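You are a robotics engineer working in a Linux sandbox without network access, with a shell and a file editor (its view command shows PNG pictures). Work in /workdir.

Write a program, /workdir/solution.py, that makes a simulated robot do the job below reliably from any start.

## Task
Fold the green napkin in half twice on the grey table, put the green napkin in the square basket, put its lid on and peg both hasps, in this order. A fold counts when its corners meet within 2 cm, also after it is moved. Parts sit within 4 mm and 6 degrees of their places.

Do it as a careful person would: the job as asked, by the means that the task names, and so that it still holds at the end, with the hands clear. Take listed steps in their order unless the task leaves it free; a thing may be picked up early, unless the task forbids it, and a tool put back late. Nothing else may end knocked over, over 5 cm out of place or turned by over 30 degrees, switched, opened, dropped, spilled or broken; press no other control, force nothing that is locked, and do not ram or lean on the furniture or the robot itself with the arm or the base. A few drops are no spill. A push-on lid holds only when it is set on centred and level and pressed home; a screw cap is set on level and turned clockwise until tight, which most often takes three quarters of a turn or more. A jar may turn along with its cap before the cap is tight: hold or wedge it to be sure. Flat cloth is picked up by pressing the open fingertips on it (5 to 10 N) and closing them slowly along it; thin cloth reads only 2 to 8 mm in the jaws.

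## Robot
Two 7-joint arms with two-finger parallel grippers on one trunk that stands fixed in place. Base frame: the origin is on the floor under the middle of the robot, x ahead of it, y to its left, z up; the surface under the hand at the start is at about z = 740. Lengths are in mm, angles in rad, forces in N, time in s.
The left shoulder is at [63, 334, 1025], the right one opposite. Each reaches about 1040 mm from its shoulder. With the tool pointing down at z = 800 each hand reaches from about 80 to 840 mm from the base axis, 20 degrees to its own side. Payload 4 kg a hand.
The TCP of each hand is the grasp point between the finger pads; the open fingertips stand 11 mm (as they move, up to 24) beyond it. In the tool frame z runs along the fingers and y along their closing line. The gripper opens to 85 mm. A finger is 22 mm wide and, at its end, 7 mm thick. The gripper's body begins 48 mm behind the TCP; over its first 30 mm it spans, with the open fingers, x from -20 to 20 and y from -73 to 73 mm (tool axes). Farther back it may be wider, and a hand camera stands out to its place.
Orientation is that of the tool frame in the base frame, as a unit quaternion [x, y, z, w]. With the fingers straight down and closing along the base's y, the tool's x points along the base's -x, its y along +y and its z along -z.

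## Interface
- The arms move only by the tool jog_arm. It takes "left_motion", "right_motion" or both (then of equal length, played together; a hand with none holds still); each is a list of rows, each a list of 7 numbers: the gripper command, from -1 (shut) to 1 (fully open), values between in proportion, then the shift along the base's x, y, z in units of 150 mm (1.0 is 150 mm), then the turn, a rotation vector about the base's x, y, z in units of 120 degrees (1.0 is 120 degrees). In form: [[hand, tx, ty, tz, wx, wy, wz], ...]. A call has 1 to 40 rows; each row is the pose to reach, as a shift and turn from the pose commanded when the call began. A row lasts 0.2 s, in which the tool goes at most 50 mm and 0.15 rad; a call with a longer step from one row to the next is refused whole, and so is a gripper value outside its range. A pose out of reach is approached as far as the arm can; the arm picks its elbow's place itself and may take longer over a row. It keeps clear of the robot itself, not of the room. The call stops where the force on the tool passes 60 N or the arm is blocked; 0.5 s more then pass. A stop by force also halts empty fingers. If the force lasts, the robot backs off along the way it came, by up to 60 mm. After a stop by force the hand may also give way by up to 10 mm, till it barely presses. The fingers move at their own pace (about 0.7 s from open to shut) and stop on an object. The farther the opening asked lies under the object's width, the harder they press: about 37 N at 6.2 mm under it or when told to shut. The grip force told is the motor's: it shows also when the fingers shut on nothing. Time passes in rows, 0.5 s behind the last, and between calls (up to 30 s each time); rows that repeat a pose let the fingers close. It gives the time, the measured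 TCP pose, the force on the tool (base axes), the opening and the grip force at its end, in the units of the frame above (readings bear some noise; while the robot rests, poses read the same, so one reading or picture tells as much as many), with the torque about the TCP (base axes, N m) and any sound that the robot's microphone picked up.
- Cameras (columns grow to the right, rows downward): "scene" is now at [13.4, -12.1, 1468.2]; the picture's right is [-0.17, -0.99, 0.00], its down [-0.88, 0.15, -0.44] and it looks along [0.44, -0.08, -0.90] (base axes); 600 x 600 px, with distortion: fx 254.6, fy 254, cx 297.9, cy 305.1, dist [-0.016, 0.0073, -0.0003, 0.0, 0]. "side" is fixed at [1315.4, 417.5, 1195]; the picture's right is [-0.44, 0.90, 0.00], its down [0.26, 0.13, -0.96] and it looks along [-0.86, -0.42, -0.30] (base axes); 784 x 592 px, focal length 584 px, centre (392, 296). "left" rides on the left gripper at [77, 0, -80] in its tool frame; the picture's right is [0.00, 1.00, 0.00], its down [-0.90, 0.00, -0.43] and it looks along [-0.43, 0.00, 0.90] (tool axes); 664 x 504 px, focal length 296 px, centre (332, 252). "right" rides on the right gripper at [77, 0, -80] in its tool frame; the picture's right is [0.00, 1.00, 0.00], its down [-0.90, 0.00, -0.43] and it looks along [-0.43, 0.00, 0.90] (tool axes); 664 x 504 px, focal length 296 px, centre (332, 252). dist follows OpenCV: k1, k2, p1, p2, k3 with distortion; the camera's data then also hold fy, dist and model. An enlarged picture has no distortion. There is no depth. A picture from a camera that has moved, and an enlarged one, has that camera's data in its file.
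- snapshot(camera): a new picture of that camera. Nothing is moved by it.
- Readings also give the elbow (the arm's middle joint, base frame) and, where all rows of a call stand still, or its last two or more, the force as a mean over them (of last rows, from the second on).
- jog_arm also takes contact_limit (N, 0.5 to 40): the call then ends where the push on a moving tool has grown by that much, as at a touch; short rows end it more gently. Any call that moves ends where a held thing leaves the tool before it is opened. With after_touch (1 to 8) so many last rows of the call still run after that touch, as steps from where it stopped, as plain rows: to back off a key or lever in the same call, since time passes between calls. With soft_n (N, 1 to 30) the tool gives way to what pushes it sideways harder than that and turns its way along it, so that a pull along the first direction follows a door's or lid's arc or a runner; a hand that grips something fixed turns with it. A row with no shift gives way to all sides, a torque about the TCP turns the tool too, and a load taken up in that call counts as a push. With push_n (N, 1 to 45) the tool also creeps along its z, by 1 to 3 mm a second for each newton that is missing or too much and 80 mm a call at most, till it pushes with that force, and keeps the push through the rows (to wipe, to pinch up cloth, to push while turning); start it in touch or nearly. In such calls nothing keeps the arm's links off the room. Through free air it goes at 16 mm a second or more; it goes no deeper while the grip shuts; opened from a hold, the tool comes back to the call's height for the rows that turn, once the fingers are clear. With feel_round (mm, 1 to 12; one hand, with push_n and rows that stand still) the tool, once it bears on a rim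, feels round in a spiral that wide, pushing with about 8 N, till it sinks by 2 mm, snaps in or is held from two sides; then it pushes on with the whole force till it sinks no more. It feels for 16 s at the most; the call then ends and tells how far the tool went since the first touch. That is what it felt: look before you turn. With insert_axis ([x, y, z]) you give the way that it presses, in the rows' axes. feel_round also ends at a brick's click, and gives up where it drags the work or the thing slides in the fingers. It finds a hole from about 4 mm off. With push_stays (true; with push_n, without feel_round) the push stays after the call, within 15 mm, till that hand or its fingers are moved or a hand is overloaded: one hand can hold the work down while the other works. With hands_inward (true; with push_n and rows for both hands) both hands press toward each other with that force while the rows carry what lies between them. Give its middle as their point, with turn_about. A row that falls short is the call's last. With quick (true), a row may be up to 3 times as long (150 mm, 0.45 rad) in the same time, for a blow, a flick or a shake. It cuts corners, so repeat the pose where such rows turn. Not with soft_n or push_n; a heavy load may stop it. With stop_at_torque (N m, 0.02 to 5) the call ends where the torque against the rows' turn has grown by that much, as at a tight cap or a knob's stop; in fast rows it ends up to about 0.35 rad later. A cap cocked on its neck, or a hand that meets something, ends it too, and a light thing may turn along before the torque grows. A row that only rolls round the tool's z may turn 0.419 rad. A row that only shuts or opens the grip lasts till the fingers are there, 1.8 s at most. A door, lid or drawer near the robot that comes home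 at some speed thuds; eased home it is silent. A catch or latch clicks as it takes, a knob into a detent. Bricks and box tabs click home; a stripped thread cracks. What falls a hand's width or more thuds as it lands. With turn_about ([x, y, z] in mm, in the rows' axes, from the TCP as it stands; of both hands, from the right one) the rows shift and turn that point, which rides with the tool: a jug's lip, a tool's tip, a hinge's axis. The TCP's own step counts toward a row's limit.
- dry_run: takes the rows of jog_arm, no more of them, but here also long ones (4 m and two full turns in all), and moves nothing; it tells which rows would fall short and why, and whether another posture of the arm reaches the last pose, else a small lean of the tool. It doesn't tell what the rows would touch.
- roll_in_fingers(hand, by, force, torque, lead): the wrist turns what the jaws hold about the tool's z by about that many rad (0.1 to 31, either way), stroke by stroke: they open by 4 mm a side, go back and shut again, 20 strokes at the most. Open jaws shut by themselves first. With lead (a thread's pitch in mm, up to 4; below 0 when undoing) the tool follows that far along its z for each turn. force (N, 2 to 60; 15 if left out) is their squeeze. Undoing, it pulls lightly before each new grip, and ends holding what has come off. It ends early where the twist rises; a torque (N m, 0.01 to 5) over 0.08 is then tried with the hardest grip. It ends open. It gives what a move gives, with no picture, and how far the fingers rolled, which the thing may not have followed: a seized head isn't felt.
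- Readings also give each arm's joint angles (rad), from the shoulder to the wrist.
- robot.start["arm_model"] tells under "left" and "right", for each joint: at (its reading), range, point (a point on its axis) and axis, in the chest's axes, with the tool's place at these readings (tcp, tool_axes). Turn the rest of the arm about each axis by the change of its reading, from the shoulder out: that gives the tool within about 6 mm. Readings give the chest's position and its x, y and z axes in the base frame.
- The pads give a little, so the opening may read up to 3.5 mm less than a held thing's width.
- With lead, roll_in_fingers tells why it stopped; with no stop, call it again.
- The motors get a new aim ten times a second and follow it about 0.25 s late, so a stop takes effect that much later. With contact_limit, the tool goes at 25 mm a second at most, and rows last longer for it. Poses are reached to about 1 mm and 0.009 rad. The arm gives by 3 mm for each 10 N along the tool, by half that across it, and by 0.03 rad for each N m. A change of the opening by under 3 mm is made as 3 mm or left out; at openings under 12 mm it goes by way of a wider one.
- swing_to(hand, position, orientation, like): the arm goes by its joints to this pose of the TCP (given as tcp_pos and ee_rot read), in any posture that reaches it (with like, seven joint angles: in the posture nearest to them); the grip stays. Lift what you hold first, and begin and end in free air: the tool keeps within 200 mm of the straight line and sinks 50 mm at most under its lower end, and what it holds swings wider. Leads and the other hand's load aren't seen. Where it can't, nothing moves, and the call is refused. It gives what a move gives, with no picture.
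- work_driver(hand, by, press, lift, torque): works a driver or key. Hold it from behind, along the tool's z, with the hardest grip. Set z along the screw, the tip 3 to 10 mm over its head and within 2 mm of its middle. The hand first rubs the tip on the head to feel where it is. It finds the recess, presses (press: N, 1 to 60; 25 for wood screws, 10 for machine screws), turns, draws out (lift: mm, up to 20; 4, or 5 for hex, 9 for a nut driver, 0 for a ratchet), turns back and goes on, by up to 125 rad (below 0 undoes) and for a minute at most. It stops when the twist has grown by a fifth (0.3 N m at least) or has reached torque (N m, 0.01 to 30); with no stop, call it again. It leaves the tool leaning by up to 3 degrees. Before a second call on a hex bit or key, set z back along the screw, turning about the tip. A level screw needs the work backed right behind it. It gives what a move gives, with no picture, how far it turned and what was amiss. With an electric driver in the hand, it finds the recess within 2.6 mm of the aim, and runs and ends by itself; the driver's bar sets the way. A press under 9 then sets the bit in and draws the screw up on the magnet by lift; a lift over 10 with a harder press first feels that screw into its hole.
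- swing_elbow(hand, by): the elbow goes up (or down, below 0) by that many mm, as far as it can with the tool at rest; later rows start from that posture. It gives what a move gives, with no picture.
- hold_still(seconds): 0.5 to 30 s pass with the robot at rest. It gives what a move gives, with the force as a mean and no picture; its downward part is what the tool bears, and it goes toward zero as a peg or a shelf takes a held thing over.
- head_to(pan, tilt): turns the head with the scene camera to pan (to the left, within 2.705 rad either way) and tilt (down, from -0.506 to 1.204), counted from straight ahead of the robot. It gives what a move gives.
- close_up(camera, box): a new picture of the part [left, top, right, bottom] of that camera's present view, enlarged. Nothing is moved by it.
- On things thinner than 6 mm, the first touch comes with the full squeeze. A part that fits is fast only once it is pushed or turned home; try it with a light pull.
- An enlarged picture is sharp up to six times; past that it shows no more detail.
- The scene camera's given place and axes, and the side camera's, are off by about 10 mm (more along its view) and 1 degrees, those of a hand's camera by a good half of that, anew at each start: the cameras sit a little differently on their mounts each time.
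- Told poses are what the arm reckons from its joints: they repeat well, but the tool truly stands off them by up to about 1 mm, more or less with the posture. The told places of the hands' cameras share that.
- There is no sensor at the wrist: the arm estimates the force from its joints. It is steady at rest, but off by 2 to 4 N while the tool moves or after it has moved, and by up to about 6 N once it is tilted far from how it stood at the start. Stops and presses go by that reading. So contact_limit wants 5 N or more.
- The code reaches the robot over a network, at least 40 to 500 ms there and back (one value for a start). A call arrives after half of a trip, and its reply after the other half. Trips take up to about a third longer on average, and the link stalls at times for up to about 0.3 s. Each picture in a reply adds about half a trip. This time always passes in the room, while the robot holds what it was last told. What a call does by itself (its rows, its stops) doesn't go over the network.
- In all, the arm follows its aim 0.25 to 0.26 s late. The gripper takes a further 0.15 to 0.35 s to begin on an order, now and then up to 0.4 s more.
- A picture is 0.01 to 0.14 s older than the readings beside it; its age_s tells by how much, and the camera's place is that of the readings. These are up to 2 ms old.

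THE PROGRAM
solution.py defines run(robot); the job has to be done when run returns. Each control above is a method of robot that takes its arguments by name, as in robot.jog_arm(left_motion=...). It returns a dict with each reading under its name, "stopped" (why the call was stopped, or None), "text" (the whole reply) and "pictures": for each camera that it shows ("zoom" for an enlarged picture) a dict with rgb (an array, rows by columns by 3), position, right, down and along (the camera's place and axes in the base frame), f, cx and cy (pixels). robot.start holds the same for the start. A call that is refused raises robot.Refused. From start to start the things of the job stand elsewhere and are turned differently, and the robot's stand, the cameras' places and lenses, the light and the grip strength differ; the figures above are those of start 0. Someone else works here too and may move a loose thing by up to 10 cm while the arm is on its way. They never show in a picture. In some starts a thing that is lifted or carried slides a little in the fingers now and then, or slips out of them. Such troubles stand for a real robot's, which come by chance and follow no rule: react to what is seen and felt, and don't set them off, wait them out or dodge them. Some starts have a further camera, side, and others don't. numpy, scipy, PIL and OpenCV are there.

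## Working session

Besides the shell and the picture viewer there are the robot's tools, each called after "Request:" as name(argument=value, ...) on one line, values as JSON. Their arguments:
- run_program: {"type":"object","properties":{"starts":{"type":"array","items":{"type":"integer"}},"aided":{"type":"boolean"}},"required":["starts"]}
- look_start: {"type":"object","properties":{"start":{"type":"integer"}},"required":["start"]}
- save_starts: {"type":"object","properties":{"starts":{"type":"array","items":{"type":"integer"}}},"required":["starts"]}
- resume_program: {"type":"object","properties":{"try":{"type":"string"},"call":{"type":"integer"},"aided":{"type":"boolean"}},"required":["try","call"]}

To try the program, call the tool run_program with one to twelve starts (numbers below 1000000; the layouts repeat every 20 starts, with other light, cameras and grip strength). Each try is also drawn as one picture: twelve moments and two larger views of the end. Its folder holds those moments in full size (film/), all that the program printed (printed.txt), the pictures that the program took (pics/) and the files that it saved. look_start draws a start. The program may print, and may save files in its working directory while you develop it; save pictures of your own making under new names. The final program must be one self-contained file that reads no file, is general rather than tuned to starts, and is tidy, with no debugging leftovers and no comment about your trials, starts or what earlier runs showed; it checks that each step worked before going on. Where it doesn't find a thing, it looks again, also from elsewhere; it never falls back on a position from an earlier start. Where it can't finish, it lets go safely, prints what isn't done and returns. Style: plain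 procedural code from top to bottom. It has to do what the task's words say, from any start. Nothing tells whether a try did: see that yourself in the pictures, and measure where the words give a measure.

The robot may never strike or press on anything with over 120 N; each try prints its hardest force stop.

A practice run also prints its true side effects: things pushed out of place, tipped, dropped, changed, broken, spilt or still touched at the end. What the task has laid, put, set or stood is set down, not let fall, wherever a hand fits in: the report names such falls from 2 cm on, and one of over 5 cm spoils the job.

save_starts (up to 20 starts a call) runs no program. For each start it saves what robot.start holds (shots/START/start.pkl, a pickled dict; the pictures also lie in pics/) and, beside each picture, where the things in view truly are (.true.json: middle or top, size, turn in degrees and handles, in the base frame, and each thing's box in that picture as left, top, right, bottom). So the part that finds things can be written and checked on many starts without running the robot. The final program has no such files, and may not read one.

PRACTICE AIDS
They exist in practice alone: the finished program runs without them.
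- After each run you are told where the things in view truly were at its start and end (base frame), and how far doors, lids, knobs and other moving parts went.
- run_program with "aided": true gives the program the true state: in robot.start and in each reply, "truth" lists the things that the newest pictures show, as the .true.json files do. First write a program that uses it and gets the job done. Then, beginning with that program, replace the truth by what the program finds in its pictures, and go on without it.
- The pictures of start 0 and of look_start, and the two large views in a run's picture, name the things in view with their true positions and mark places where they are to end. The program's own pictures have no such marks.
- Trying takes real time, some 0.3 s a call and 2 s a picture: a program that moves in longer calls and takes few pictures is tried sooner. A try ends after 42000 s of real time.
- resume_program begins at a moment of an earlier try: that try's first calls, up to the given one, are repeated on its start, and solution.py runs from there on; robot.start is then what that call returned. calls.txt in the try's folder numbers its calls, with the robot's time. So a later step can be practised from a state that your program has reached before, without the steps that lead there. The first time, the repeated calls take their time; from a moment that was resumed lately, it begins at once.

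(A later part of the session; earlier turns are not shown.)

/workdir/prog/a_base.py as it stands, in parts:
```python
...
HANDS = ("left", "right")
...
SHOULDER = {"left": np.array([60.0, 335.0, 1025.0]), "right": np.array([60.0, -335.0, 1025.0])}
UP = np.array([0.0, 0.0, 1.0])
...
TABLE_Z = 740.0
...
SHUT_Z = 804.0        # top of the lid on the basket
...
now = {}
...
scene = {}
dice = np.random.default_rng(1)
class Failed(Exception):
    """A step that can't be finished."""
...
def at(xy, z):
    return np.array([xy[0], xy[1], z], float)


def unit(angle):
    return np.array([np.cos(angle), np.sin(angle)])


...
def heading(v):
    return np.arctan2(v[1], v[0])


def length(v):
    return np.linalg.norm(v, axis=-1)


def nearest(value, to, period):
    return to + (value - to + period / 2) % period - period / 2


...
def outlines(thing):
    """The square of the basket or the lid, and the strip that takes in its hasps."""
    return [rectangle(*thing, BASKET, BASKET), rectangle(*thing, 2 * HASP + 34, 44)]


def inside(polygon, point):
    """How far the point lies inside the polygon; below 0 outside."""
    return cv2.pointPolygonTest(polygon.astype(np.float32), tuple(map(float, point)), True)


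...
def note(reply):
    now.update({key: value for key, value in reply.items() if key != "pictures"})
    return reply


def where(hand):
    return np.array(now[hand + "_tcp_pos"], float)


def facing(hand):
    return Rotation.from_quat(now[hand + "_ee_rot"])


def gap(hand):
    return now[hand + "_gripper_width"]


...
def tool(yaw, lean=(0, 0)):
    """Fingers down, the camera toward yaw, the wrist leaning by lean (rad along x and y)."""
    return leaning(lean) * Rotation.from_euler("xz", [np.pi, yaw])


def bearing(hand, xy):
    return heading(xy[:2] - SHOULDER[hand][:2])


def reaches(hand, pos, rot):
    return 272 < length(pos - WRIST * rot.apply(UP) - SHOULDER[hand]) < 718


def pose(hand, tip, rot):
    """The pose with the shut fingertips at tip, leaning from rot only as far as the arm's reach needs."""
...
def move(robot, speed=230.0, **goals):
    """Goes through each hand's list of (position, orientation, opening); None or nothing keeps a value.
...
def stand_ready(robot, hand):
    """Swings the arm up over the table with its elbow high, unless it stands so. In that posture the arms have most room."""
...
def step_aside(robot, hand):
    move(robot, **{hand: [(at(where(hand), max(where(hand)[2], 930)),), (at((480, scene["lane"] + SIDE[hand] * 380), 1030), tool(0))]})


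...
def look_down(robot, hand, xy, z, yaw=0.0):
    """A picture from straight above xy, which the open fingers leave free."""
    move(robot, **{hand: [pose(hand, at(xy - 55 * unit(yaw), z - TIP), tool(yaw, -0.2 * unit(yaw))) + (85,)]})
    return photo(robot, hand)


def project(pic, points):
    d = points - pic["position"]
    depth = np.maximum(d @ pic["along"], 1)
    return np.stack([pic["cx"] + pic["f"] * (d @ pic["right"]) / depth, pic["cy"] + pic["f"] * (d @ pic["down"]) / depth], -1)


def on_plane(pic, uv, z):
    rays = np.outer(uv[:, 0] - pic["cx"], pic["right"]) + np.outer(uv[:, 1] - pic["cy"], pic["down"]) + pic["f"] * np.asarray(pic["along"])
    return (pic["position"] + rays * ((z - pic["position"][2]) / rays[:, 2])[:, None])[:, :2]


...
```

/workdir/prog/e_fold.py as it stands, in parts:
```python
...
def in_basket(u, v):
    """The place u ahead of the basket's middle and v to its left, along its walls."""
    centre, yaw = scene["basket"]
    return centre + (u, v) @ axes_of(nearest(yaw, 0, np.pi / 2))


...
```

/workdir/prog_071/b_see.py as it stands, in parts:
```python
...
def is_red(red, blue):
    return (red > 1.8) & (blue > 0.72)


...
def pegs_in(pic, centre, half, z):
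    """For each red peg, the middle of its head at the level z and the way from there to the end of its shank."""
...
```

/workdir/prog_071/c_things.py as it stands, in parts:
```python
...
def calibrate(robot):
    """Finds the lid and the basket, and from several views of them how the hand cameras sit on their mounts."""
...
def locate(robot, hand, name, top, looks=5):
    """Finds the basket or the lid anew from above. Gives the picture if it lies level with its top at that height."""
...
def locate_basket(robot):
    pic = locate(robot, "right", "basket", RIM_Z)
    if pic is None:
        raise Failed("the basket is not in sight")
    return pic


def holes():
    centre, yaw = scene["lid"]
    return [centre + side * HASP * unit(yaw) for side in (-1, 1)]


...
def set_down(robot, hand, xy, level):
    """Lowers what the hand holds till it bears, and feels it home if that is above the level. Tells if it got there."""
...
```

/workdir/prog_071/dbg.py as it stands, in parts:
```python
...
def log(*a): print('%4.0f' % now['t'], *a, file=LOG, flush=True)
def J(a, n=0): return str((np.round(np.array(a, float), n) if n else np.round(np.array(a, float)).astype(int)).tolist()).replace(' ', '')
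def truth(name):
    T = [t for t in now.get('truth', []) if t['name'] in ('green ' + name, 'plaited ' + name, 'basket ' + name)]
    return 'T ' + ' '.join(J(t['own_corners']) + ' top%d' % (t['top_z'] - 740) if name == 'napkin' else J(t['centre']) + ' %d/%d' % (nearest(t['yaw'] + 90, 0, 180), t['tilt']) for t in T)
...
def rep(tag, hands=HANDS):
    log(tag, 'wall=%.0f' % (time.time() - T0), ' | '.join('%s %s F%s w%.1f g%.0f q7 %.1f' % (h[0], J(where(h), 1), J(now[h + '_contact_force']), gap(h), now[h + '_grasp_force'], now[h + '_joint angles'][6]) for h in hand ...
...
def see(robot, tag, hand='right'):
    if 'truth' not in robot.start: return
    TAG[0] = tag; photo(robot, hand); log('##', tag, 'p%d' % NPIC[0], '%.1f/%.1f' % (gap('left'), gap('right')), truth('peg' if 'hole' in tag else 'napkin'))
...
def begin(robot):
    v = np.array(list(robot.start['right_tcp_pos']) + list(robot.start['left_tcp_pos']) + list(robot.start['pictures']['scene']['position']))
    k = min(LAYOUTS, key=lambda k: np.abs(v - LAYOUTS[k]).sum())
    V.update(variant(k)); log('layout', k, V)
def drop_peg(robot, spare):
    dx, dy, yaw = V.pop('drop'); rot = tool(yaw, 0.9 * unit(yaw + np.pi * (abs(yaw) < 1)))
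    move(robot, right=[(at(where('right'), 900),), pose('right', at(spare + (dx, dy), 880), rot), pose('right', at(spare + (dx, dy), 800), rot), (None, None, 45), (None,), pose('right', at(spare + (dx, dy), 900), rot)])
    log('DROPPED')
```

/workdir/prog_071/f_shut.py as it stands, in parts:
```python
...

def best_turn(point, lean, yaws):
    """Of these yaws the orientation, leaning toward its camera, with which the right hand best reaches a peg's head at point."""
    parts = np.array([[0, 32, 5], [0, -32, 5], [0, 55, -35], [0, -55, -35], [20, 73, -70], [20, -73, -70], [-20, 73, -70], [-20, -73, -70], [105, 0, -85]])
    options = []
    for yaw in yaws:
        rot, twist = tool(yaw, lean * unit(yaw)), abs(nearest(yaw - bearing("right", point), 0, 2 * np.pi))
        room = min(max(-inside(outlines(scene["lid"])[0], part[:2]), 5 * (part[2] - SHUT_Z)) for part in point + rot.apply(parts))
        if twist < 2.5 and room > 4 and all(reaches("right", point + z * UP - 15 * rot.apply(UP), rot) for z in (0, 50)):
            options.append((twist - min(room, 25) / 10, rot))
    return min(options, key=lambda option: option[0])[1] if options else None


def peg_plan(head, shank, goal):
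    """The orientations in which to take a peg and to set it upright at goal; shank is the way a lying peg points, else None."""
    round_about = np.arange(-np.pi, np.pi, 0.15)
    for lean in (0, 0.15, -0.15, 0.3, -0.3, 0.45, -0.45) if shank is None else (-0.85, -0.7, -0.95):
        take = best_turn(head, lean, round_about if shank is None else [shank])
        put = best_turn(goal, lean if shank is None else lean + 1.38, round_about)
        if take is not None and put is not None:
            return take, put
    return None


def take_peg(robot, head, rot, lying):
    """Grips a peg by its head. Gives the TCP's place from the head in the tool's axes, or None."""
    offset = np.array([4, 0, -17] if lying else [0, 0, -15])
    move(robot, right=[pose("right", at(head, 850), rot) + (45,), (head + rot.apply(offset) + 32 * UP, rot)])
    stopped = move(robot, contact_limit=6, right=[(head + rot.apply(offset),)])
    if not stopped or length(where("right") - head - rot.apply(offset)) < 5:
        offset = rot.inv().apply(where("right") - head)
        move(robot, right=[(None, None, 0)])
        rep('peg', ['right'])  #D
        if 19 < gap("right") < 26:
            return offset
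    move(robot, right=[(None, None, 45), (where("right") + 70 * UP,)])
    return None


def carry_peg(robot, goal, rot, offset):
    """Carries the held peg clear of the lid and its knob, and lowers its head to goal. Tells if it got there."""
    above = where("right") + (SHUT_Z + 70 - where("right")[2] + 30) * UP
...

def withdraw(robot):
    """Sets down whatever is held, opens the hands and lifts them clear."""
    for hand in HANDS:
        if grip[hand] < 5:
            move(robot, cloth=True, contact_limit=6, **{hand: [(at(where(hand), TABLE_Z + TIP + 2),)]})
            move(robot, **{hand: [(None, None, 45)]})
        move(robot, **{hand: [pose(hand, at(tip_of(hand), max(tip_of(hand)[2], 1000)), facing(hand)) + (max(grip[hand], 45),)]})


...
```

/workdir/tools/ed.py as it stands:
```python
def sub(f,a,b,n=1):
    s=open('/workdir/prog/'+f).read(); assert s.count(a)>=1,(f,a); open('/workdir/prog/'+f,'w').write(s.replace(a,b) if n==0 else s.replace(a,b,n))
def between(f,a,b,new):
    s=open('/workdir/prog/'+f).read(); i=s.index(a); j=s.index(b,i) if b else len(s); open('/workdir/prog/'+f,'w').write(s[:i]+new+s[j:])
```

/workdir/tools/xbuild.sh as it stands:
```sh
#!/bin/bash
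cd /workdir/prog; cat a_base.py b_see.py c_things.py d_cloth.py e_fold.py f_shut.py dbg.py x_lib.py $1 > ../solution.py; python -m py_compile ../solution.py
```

View /workdir/v/a.jpg

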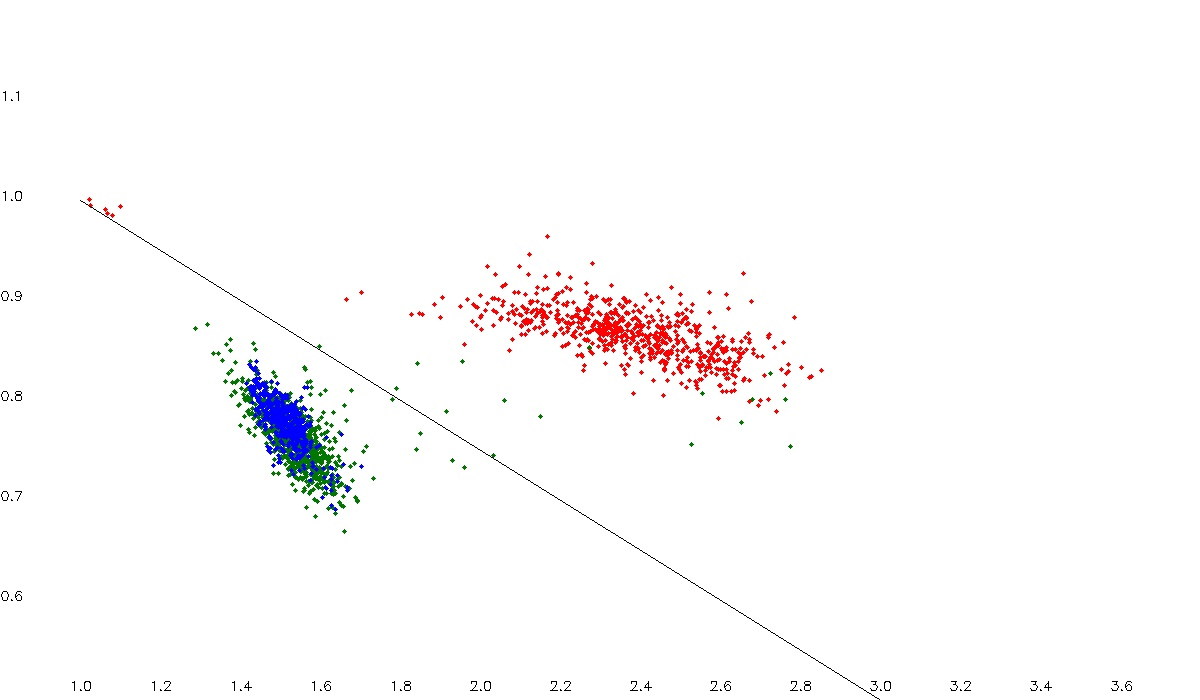

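```bash
cd /workdir; cp -r prog prog_073; python - <<'E'
exec(open('tools/ed.py').read())
sub('b_see.py',"return (red > 1.8) & (blue > 0.72)","return (red > 1.5) & (blue > np.maximum(1.26 - red / 4, 0.72))")
between('f_shut.py','def best_turn','def withdraw','''def best_turn(point, lean, yaws):
    """Of these yaws the orientation, leaning toward its camera, with which the right hand best reaches a peg at point."""
    parts = np.array([[0, 34, 5], [0, 57, -35], [20, 73, -70], [-20, 73, -70], [105, 0, -85]])
    options = []
    for yaw in yaws:
        rot, twist = tool(yaw, lean * unit(yaw)), abs(nearest(yaw - bearing("right", point), 0, 2 * np.pi))
        room = min(max(-inside(outline, part[:2]), 5 * (part[2] - SHUT_Z))
                   for part in point + rot.apply(np.r_[parts, parts * (1, -1, 1)]) for outline in outlines(scene["lid"]))
        if twist < 2.5 and room > 8 and all(reaches("right", point + z * UP - 15 * rot.apply(UP), rot) for z in (0, 50)):
            options.append((twist - min(room, 25) / 10, rot))
    return min(options, key=lambda option: option[0])[1] if options else None


def upright_plan(head, shank, goal):
    """Where and how to take a peg, and where and how to set it upright; shank is the way a lying peg points, else None."""
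    round_about = np.arange(-np.pi, np.pi, 0.15)
    for lean in (0, 0.15, -0.15, 0.3, -0.3, 0.45, -0.45) if shank is None else (-0.85, -0.7, -0.95):
        take = best_turn(head, lean, round_about if shank is None else [shank])
        put = best_turn(goal, lean if shank is None else lean + 1.38, round_about)
        if take is not None and put is not None:
            return head, take, goal, put
    return None


def crosswise_plan(head, shank, goal, at_random):
    """The same for a lying peg that is taken from above, by its ends if need be, and laid down across the arm's way."""
    skews = [0, 0.3, -0.3, 1.57, 1.3, -1.3, 0.7, -0.7]
    for skew in dice.permutation(skews) if at_random else skews:
        middle = head + at(12 * abs(np.sin(skew)) * unit(shank), 0)
        for lean in 0, 0.2, -0.2, 0.4, -0.4:
            take = best_turn(middle, lean, [shank + skew, shank + skew + np.pi])
            put = best_turn(goal, lean, bearing("right", goal) + skew + np.array([-0.5, 0.5]) * np.pi)
            if take is not None and put is not None:
                log('CROSSWISE skew %.1f lean %.1f' % (skew, lean))  #D
                return middle, take, goal, put
    return None


def take_peg(robot, point, rot, lying, widest):
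    """Grips a peg at point. Gives the TCP's place from there in the tool's axes, or None."""
    aim = point + rot.apply([-5 * rot.apply([1, 0, 0])[2] * -lying, 0, -17 if lying else -15])
    move(robot, right=[pose("right", at(point, 865), rot) + (50,), (at(aim, max(aim[2] + 30, SHUT_Z + 40)), rot)])
    stopped = move(robot, contact_limit=7, right=[(aim,)])
    if not stopped or length(where("right") - aim) < 5:
        offset = rot.inv().apply(where("right") - point)
        move(robot, right=[(None, None, 0)])
        rep('peg', ['right'])  #D
        if 19 < gap("right") < widest:
            return offset
    move(robot, right=[(None, None, 50), (at(where("right"), SHUT_Z + 70),)])
    return None


def carry_peg(robot, goal, rot, offset):
    """Carries the held peg clear of the lid and its knob, and lowers it to goal. Tells if it got there."""
    aim = goal + rot.apply(offset)
    move(robot, right=[(at(where("right"), SHUT_Z + 100),), (at(aim, SHUT_Z + 100), rot), (aim + 33 * UP,)])
    see(robot, 'overhole', 'right')  #D
    return gap("right") > 15 and set_down(robot, "right", aim[:2], aim[2] + 4)


def look_at_peg(robot, spot):
    """The head of the peg near spot, a standing one if there are two, and the way it points if it lies; or None."""
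    level = SHUT_Z if inside(outlines(scene["lid"])[0], spot) > 0 else TABLE_Z
    for _ in range(3):
        pic = look_down(robot, "right", spot, level + 190, bearing("right", spot))
        seen = loose_in(pic, spot, 110, level + 25)
        if not seen:
            return None
        spot, shank = min(seen, key=lambda peg: length(peg[0] - spot) + 100 * (length(peg[1]) > 23))
        if length(spot - pic["position"][:2]) < 25:
            break
    height = level + (11.5 if length(shank) > 23 else 32)
    log('PEG', J(spot, 1), 'shank', J(shank), 'cam', J(pic['position']), truth('peg'))  #D
    return at(on_plane(pic, project(pic, at(spot, level + 25)[None]), height)[0], height), heading(shank) if length(shank) > 23 else None


def peg_hasp(robot, hole, head, shank, missed):
    """Takes the peg and puts it in the hole; if it doesn't go in, it is set back on the table. Tells if it could be taken.

    A peg that lies where the hand can't set it upright, or that it has missed, is only laid down anew in the open.
    """
    spare = np.array([max(scene["near"] + 150, 440), scene["basket"][0][1] + 290])
    plan = None if missed else upright_plan(head, shank, at(hole, SHUT_Z + 9))
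    upright = plan is not None
    if not upright and shank is not None:
        plan = crosswise_plan(head, shank, at(spare, TABLE_Z + 11.5), missed)
    if plan is None:
        raise Failed("a peg or its hasp is out of reach")
    point, take, goal, put = plan
    offset = take_peg(robot, point, take, shank is not None, 26 if upright else 45)
    if offset is None:
        return False
    if V.get('drop'): return drop_peg(robot, spare)  #D
    if not carry_peg(robot, goal, put, offset) and gap("right") > 15 and upright:
        carry_peg(robot, at(spare, TABLE_Z + 32), put, offset)
    move(robot, right=[(None, None, gap("right") + 17), (where("right") - 40 * facing("right").apply(UP) + 30 * UP,)])
    return True


def is_pegged(pic, hole):
    return any(length(head - hole) < 6 for head, _ in pegs_in(pic, hole, 60, SHUT_Z + 12))


def peg_hasps(robot):
    missed = False
    for tries_left in range(14, -1, -1):
        pic = locate(robot, "right", "lid", SHUT_Z)
        if pic is None:
            raise Failed("the lid no longer sits on the basket")
        scene["basket"] = scene["lid"]
        empty = [hole for hole in holes() if not is_pegged(pic, hole)]
        log('EMPTY', J(empty, 1), truth('peg'))  #D
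        if not empty:
            return
        if not tries_left:
            raise Failed("a peg would not go into its hasp")
        hole = min(empty, key=lambda hole: length(hole - SHOULDER["right"][:2]))
        if is_pegged(look_down(robot, "right", hole, SHUT_Z + 200), hole):
            ...
''')
E
grep -n "def loose_pegs" -A16 prog/c_things.py
```

```text
62:def loose_pegs(robot, count):
63-    """Looks round the basket till it has seen so many pegs that are not in a hasp."""
64-    found = []
65-    for shift in ((-200, 0), (-200, 200), (-200, -180), (0, 250), (0, 0), (200, 100), (200, -150), (0, -250), (0, 500)):
66-        centre = scene["basket"][0] + shift
67-        pic = look_down(robot, "right", centre, 1040)
68-        pegged = on_plane(pic, project(pic, np.array([at(hole, SHUT_Z + 12) for hole in holes()])), TABLE_Z + 34)
69-        for head, _ in pegs_in(pic, centre, 280, TABLE_Z + 34):
70-            if all(length(head - other) > 32 for other in found) and length(pegged - head).min() > 12:
71-                found.append(head)
72-        if len(found) >= count:
73-            log('PEGS', J(found), truth('peg'))  #D
74-            return found
75-    raise Failed("a peg is not in sight")
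76-
77-
78-def carry_lid(robot, hand, xy, yaw, top):
```

```bash
cd /workdir; python - <<'E'
exec(open('tools/ed.py').read())
sub('f_shut.py',"aim = point + rot.apply([-5 * rot.apply([1, 0, 0])[2] * -lying, 0, -17 if lying else -15])","aim = point + rot.apply([4, 0, -17] if lying else [0, 0, -15])")
between('f_shut.py','def peg_hasps',None,'''def peg_hasps(robot):
    missed = False
    for tries_left in range(14, -1, -1):
        pic = locate(robot, "right", "lid", SHUT_Z)
        if pic is None:
            raise Failed("the lid no longer sits on the basket")
        scene["basket"] = scene["lid"]
        empty = [hole for hole in holes() if not is_pegged(pic, hole) and not is_pegged(look_down(robot, "right", hole, 1020), hole)]
        log('EMPTY', J(empty, 1), truth('peg'))  #D
        if not empty:
            return
        if not tries_left:
            raise Failed("a peg would not go into its hasp")
        peg = look_at_peg(robot, min(loose_pegs(robot, 1), key=lambda head: length(head - SHOULDER["right"][:2])))
        if peg:
            hole = min(empty, key=lambda hole: length(hole - SHOULDER["right"][:2]))
            missed = not peg_hasp(robot, hole, *peg, missed and peg[1] is not None) and peg[1] is not None


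''' + open('prog_073/f_shut.py').read().split('def peg_hasps')[1].split('\n\n\n',1)[1])
between('c_things.py','def loose_pegs','def carry_lid','''def loose_in(pic, centre, half, z):
    """The pegs in a picture that are not in a hasp."""
    pegged = on_plane(pic, project(pic, np.array([at(hole, SHUT_Z + 12) for hole in holes()])), z)
    return [peg for peg in pegs_in(pic, centre, half, z) if length(pegged - peg[0]).min() > 12]


def loose_pegs(robot, count):
    """Looks round the basket till it has seen so many loose pegs. Gives their heads."""
    found = []
    for shift in ((-200, 0), (-200, 200), (-200, -180), (0, 250), (0, 0), (200, 100), (200, -150), (0, -250), (0, 500)):
        centre = scene["basket"][0] + shift
        seen = [head for head, _ in loose_in(look_down(robot, "right", centre, 1040), centre, 280, TABLE_Z + 34)]
        found += [head for head in seen if all(length(head - other) > 32 for other in found)]
        if len(found) >= count:
            log('PEGS', J(found), truth('peg'))  #D
            return found
    raise Failed("a peg is not in sight")


''')
E
sed -n '/^def peg_hasps/,$p' prog/f_shut.py; grep -h "EMPTY\|PEG " runs/073_start118/log.txt runs/072_start113/log.txt runs/046_start49/log.txt | cut -c1-200
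```

```text
def peg_hasps(robot):
    missed = False
    for tries_left in range(14, -1, -1):
        pic = locate(robot, "right", "lid", SHUT_Z)
        if pic is None:
            raise Failed("the lid no longer sits on the basket")
        scene["basket"] = scene["lid"]
        empty = [hole for hole in holes() if not is_pegged(pic, hole) and not is_pegged(look_down(robot, "right", hole, 1020), hole)]
        log('EMPTY', J(empty, 1), truth('peg'))  #D
        if not empty:
            return
        if not tries_left:
            raise Failed("a peg would not go into its hasp")
        peg = look_at_peg(robot, min(loose_pegs(robot, 1), key=lambda head: length(head - SHOULDER["right"][:2])))
        if peg:
            hole = min(empty, key=lambda hole: length(hole - SHOULDER["right"][:2]))
            missed = not peg_hasp(robot, hole, *peg, missed and peg[1] is not None) and peg[1] is not None


def withdraw(robot):
    """Sets down whatever is held, opens the hands and lifts them clear."""
    for hand in HANDS:
        if grip[hand] < 5:
            move(robot, cloth=True, contact_limit=6, **{hand: [(at(where(hand), TABLE_Z + TIP + 2),)]})
            move(robot, **{hand: [(None, None, 45)]})
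        move(robot, **{hand: [pose(hand, at(tip_of(hand), max(tip_of(hand)[2], 1000)), facing(hand)) + (max(grip[hand], 45),)]})


def run(robot):
    note(robot.start)
    begin(robot)  #D
    steps = [("folding the napkin and putting it in the basket", stow_napkin), ("putting the lid on", put_lid_on), ("pegging the hasps", peg_hasps)]
    try:
        for hand in HANDS:
            stand_ready(robot, hand)
        calibrate(robot)
        clear_lane(robot)
        if V.get('nocloth'): steps.pop(0)  #D
        if V.get("nolid"): del steps[1:]  #D
        while steps:
            steps[0][1](robot)
            log('DONE', steps[0][0], 't=%.0f' % now['t'])  #D
            steps.pop(0)
    except (Failed, robot.Refused) as reason:
        print(f"Stopped: {reason}. Not done: {', '.join(name for name, _ in steps)}.")
        log('FAILED', reason)  #D
    withdraw(robot)
 329 EMPTY [[435.8,-265.9],[705.8,-269.6]] heads [[379.6,-179.0]] T [352,-168,760] -22/0 [322,-309,760] -21/0
 332 PEG [322.1,-310.1,772.0] shank [0,0] cam [338,-301,1021] T [352,-168,760] -22/0 [322,-309,760] -21/0
 364 EMPTY [[705.5,-268.0]] heads [[436.0,-267.0],[379.7,-178.7]] T [352,-168,760] -22/0 [436,-267,801] -23/0
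 368 PEG [351.8,-168.5,772.0] shank [0,0] cam [354,-159,1027] T [352,-168,760] -22/0 [436,-267,801] -23/0
 377 EMPTY [[705.2,-267.9]] heads [[436.2,-267.3]] T [305,-209,750] 21/79 [436,-267,801] -23/0
 381 PEG [311.5,-203.4,751.5] shank [-20,-18] cam [320,-196,1024] T [305,-209,750] 21/79 [436,-267,801] -23/0
 400 EMPTY [[705.2,-268.1]] heads [[435.7,-267.3]] T [448,-6,750] 85/79 [436,-267,801] -23/0
 405 PEG [440.9,0.2,751.5] shank [20,-19] cam [437,-5,1026] T [448,-6,750] 85/79 [436,-267,801] -23/0
 426 EMPTY [] heads [[435.6,-266.9],[705.9,-268.7]] T [705,-268,801] 8/0 [436,-267,801] -23/0
 377 EMPTY [[449.0,-272.7],[717.0,-305.7]] heads [] T [350,-252,760] 7/0 [339,-385,760] -4/0
 382 PEG [338.8,-385.6,772.0] shank [0,0] cam [348,-386,1027] T [350,-252,760] 7/0 [339,-385,760] -4/0
 392 EMPTY [[449.2,-272.7],[717.2,-305.5]] heads [] T [350,-252,760] 7/0 [313,-486,750] 24/79
 397 PEG [314.8,-476.8,751.5] shank [-7,-26] cam [324,-469,1029] T [350,-252,760] 7/0 [313,-486,750] 24/79
 437 EMPTY [[715.9,-317.9]] heads [[449.7,-271.9]] T [350,-252,760] 7/0 [450,-272,801] -66/0
 441 PEG [349.4,-252.0,772.0] shank [0,0] cam [352,-250,1031] T [350,-252,760] 7/0 [450,-272,801] -66/0
 457 EMPTY [] heads [[716.8,-317.7],[450.1,-271.5]] T [717,-318,801] -10/0 [450,-273,801] -66/0
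 302 EMPTY [[439.9,-300.3],[709.2,-281.3]] heads [[383.8,-378.8]] T [343,-225,760] 31/0 [358,-392,760] 21/0
 308 PEG [342.5,-224.5,772.0] shank [0,0] cam [340,-220,1029] T [343,-225,760] 31/0 [358,-392,760] 21/0
 318 EMPTY [[439.6,-300.3],[709.0,-281.3]] heads [[383.4,-378.8]] T [307,-308,750] 59/79 [358,-392,760] 21/0
 323 PEG [310.1,-299.0,751.5] shank [-11,-25] cam [325,-291,1020] T [307,-308,750] 59/79 [358,-392,760] 21/0
 360 EMPTY [[707.5,-284.3]] heads [[439.2,-300.1],[382.7,-379.3]] T [439,-301,801] -31/0 [358,-392,760] 21/0
 365 PEG [358.3,-391.2,772.0] shank [0,0] cam [358,-384,1028] T [439,-301,801] -31/0 [358,-392,760] 21/0
 383 EMPTY [] heads [[437.7,-300.1],[706.6,-284.8]] T [438,-301,801] -31/0 [706,-285,801] 34/0
```

```bash
cd /workdir; python - <<'E'
exec(open('tools/ed.py').read())
sub('f_shut.py','''            missed = not peg_hasp(robot, hole, *peg, missed and peg[1] is not None) and peg[1] is not None''','''            misses = 0 if peg_hasp(robot, hole, *peg, misses > 1) else misses + 1''')
sub('f_shut.py','    missed = False\n','    misses = 0\n')
sub('f_shut.py','def peg_hasp(robot, hole, head, shank, missed):','def peg_hasp(robot, hole, head, shank, awkward):')
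sub('f_shut.py','A peg that lies where the hand can\'t set it upright, or that it has missed, is only laid down anew in the open.','A lying peg that the hand can\'t set upright, or that has proved awkward to take, is only laid down anew in the open.')
sub('f_shut.py','plan = None if missed else upright_plan','''spare = V.get('spare', spare)  #D
    plan = None if awkward and shank is not None else upright_plan''')
sub('f_shut.py','TABLE_Z + 11.5), missed)','TABLE_Z + 11.5), awkward)')
sub('f_shut.py',"if V.get('drop'): return drop_peg(robot, spare)  #D","if V.get('drop') and shank is None: return drop_peg(robot, offset)  #D")
between('dbg.py','def drop_peg',None,'''def drop_peg(robot, offset):
    V['drop'] -= 1; rng = V['rng']
    a = nearest(scene['basket'][1], 0, np.pi / 2); hasp_near = abs(np.cos(scene['basket'][1] - a)) > .5
    other = [np.array(t['centre'][:2]) for t in now['truth'] if 'peg' in t['name'] and length(np.array(t['centre'][:2]) - where('right')[:2]) > 20]
    while True:
        d, v, psi = rng.uniform(24, 70), rng.uniform(-150, 150), rng.uniform(-1.75, 1.75)
        P = in_basket(-118 - d, v)
        if not (hasp_near and abs(v) < 100 and d < 60) and all(length(P - o) > 75 for o in other): break
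    rot = pose('right', at(P, 770), tool(a))[1]
    carry_peg(robot, at(P, 772), rot, offset)
    b = P - 32 * unit(psi + a)
    move(robot, right=[(None, None, 45), (where('right') + 40 * UP,), pose('right', at(b, 800), rot) + (0,), (None,), (None,), (None,)])
    move(robot, contact_limit=8, speed=120, right=[pose('right', at(b, 769), rot), pose('right', at(P - 3 * unit(psi + a), 769), rot)])
    move(robot, right=[(where('right') + 70 * UP,), (None, None, 45)])
    log('DROPPED', J(P), 'd %.0f v %.0f psi %.1f' % (d, v, psi))
    return True
''')
E
cat > prog/x_13.py <<'E'

def variant(k):
    return dict(limit=500, drop=2)

def run(robot):
    note(robot.start); begin(robot)
    V['rng'] = np.random.default_rng(int(abs(where('left').sum() * 10)))
    try:
        for hand in HANDS:
            stand_ready(robot, hand)
        calibrate(robot)
        locate_basket(robot)
        scene['lid'] = scene['basket']; scene['near'] = 240; scene['lane'] = scene['basket'][0][1] + 350
        V['spare'] = np.array([350, scene['basket'][0][1] + 260])
        step_aside(robot, 'left')
        peg_hasps(robot)
        log('DONE')
    except (Failed, robot.Refused) as reason:
        log('FAILED', reason)
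    withdraw(robot)
E
tools/build.sh x_13.py; python - <<'E'
exec(open('/workdir/tools/new.py').read())
import time
# plan coverage for lying pegs round the basket
log=lambda *a:None
rng=np.random.default_rng(0); n={'up':0,'cross':0,'none':0}; t0=time.time()
for i in range(300):
    c=np.array([rng.uniform(470,590),rng.uniform(-450,-200)]); yaw=rng.choice([0,np.pi/2])+rng.uniform(-.3,.3)
    scene['lid']=scene['basket']=(c,yaw)
    head=at(in_basket(-118-rng.uniform(12,170),rng.uniform(-230,230)),751.5); sh=rng.uniform(-np.pi,np.pi)
    if head[0]<200 or max(inside(o,p) for o in outlines(scene['lid']) for p in (head[:2],head[:2]+30*unit(sh)))>-8: continue
    hole=holes()[rng.integers(2)]
    if upright_plan(head,sh,at(hole,813)): n['up']+=1
    elif crosswise_plan(head,sh,at((440,c[1]+290),751.5),False): n['cross']+=1
    else: n['none']+=1; print(J(head),J(c),round(yaw,2),round(sh,2),[round(inside(o,head[:2])) for o in outlines(scene['lid'])])
print(n,time.time()-t0)
# at the spare place, crosswise, can both hasps be served?
bad=0
for i in range(100):
    c=np.array([rng.uniform(470,670),rng.uniform(-520,-130)]); yaw=rng.choice([0,np.pi/2])+rng.uniform(-.3,.3)
    scene['lid']=scene['basket']=(c,yaw); head=at((440,c[1]+290),751.5)
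    for hole in holes():
        r=[upright_plan(head,bearing('right',head)+s*np.pi/2+rng.uniform(-.3,.3),at(hole,813)) is not None for s in (1,-1)]+[upright_plan(at(head,772),None,at(hole,813)) is not None]
        if not all(r): bad+=1; print(J(c),round(yaw,2),J(hole),r)
print(bad)
E
```

```text
[381,-272,752] [524,-251] -0.16 -1.89 [-20, -22]
[415,-414,752] [564,-448] 0.06 1.62 [-29, -20]
[414,-337,752] [558,-358] 0.27 -3.03 [-16, -36]
{'up': 118, 'cross': 169, 'none': 3} 7.5607523918151855
0
```

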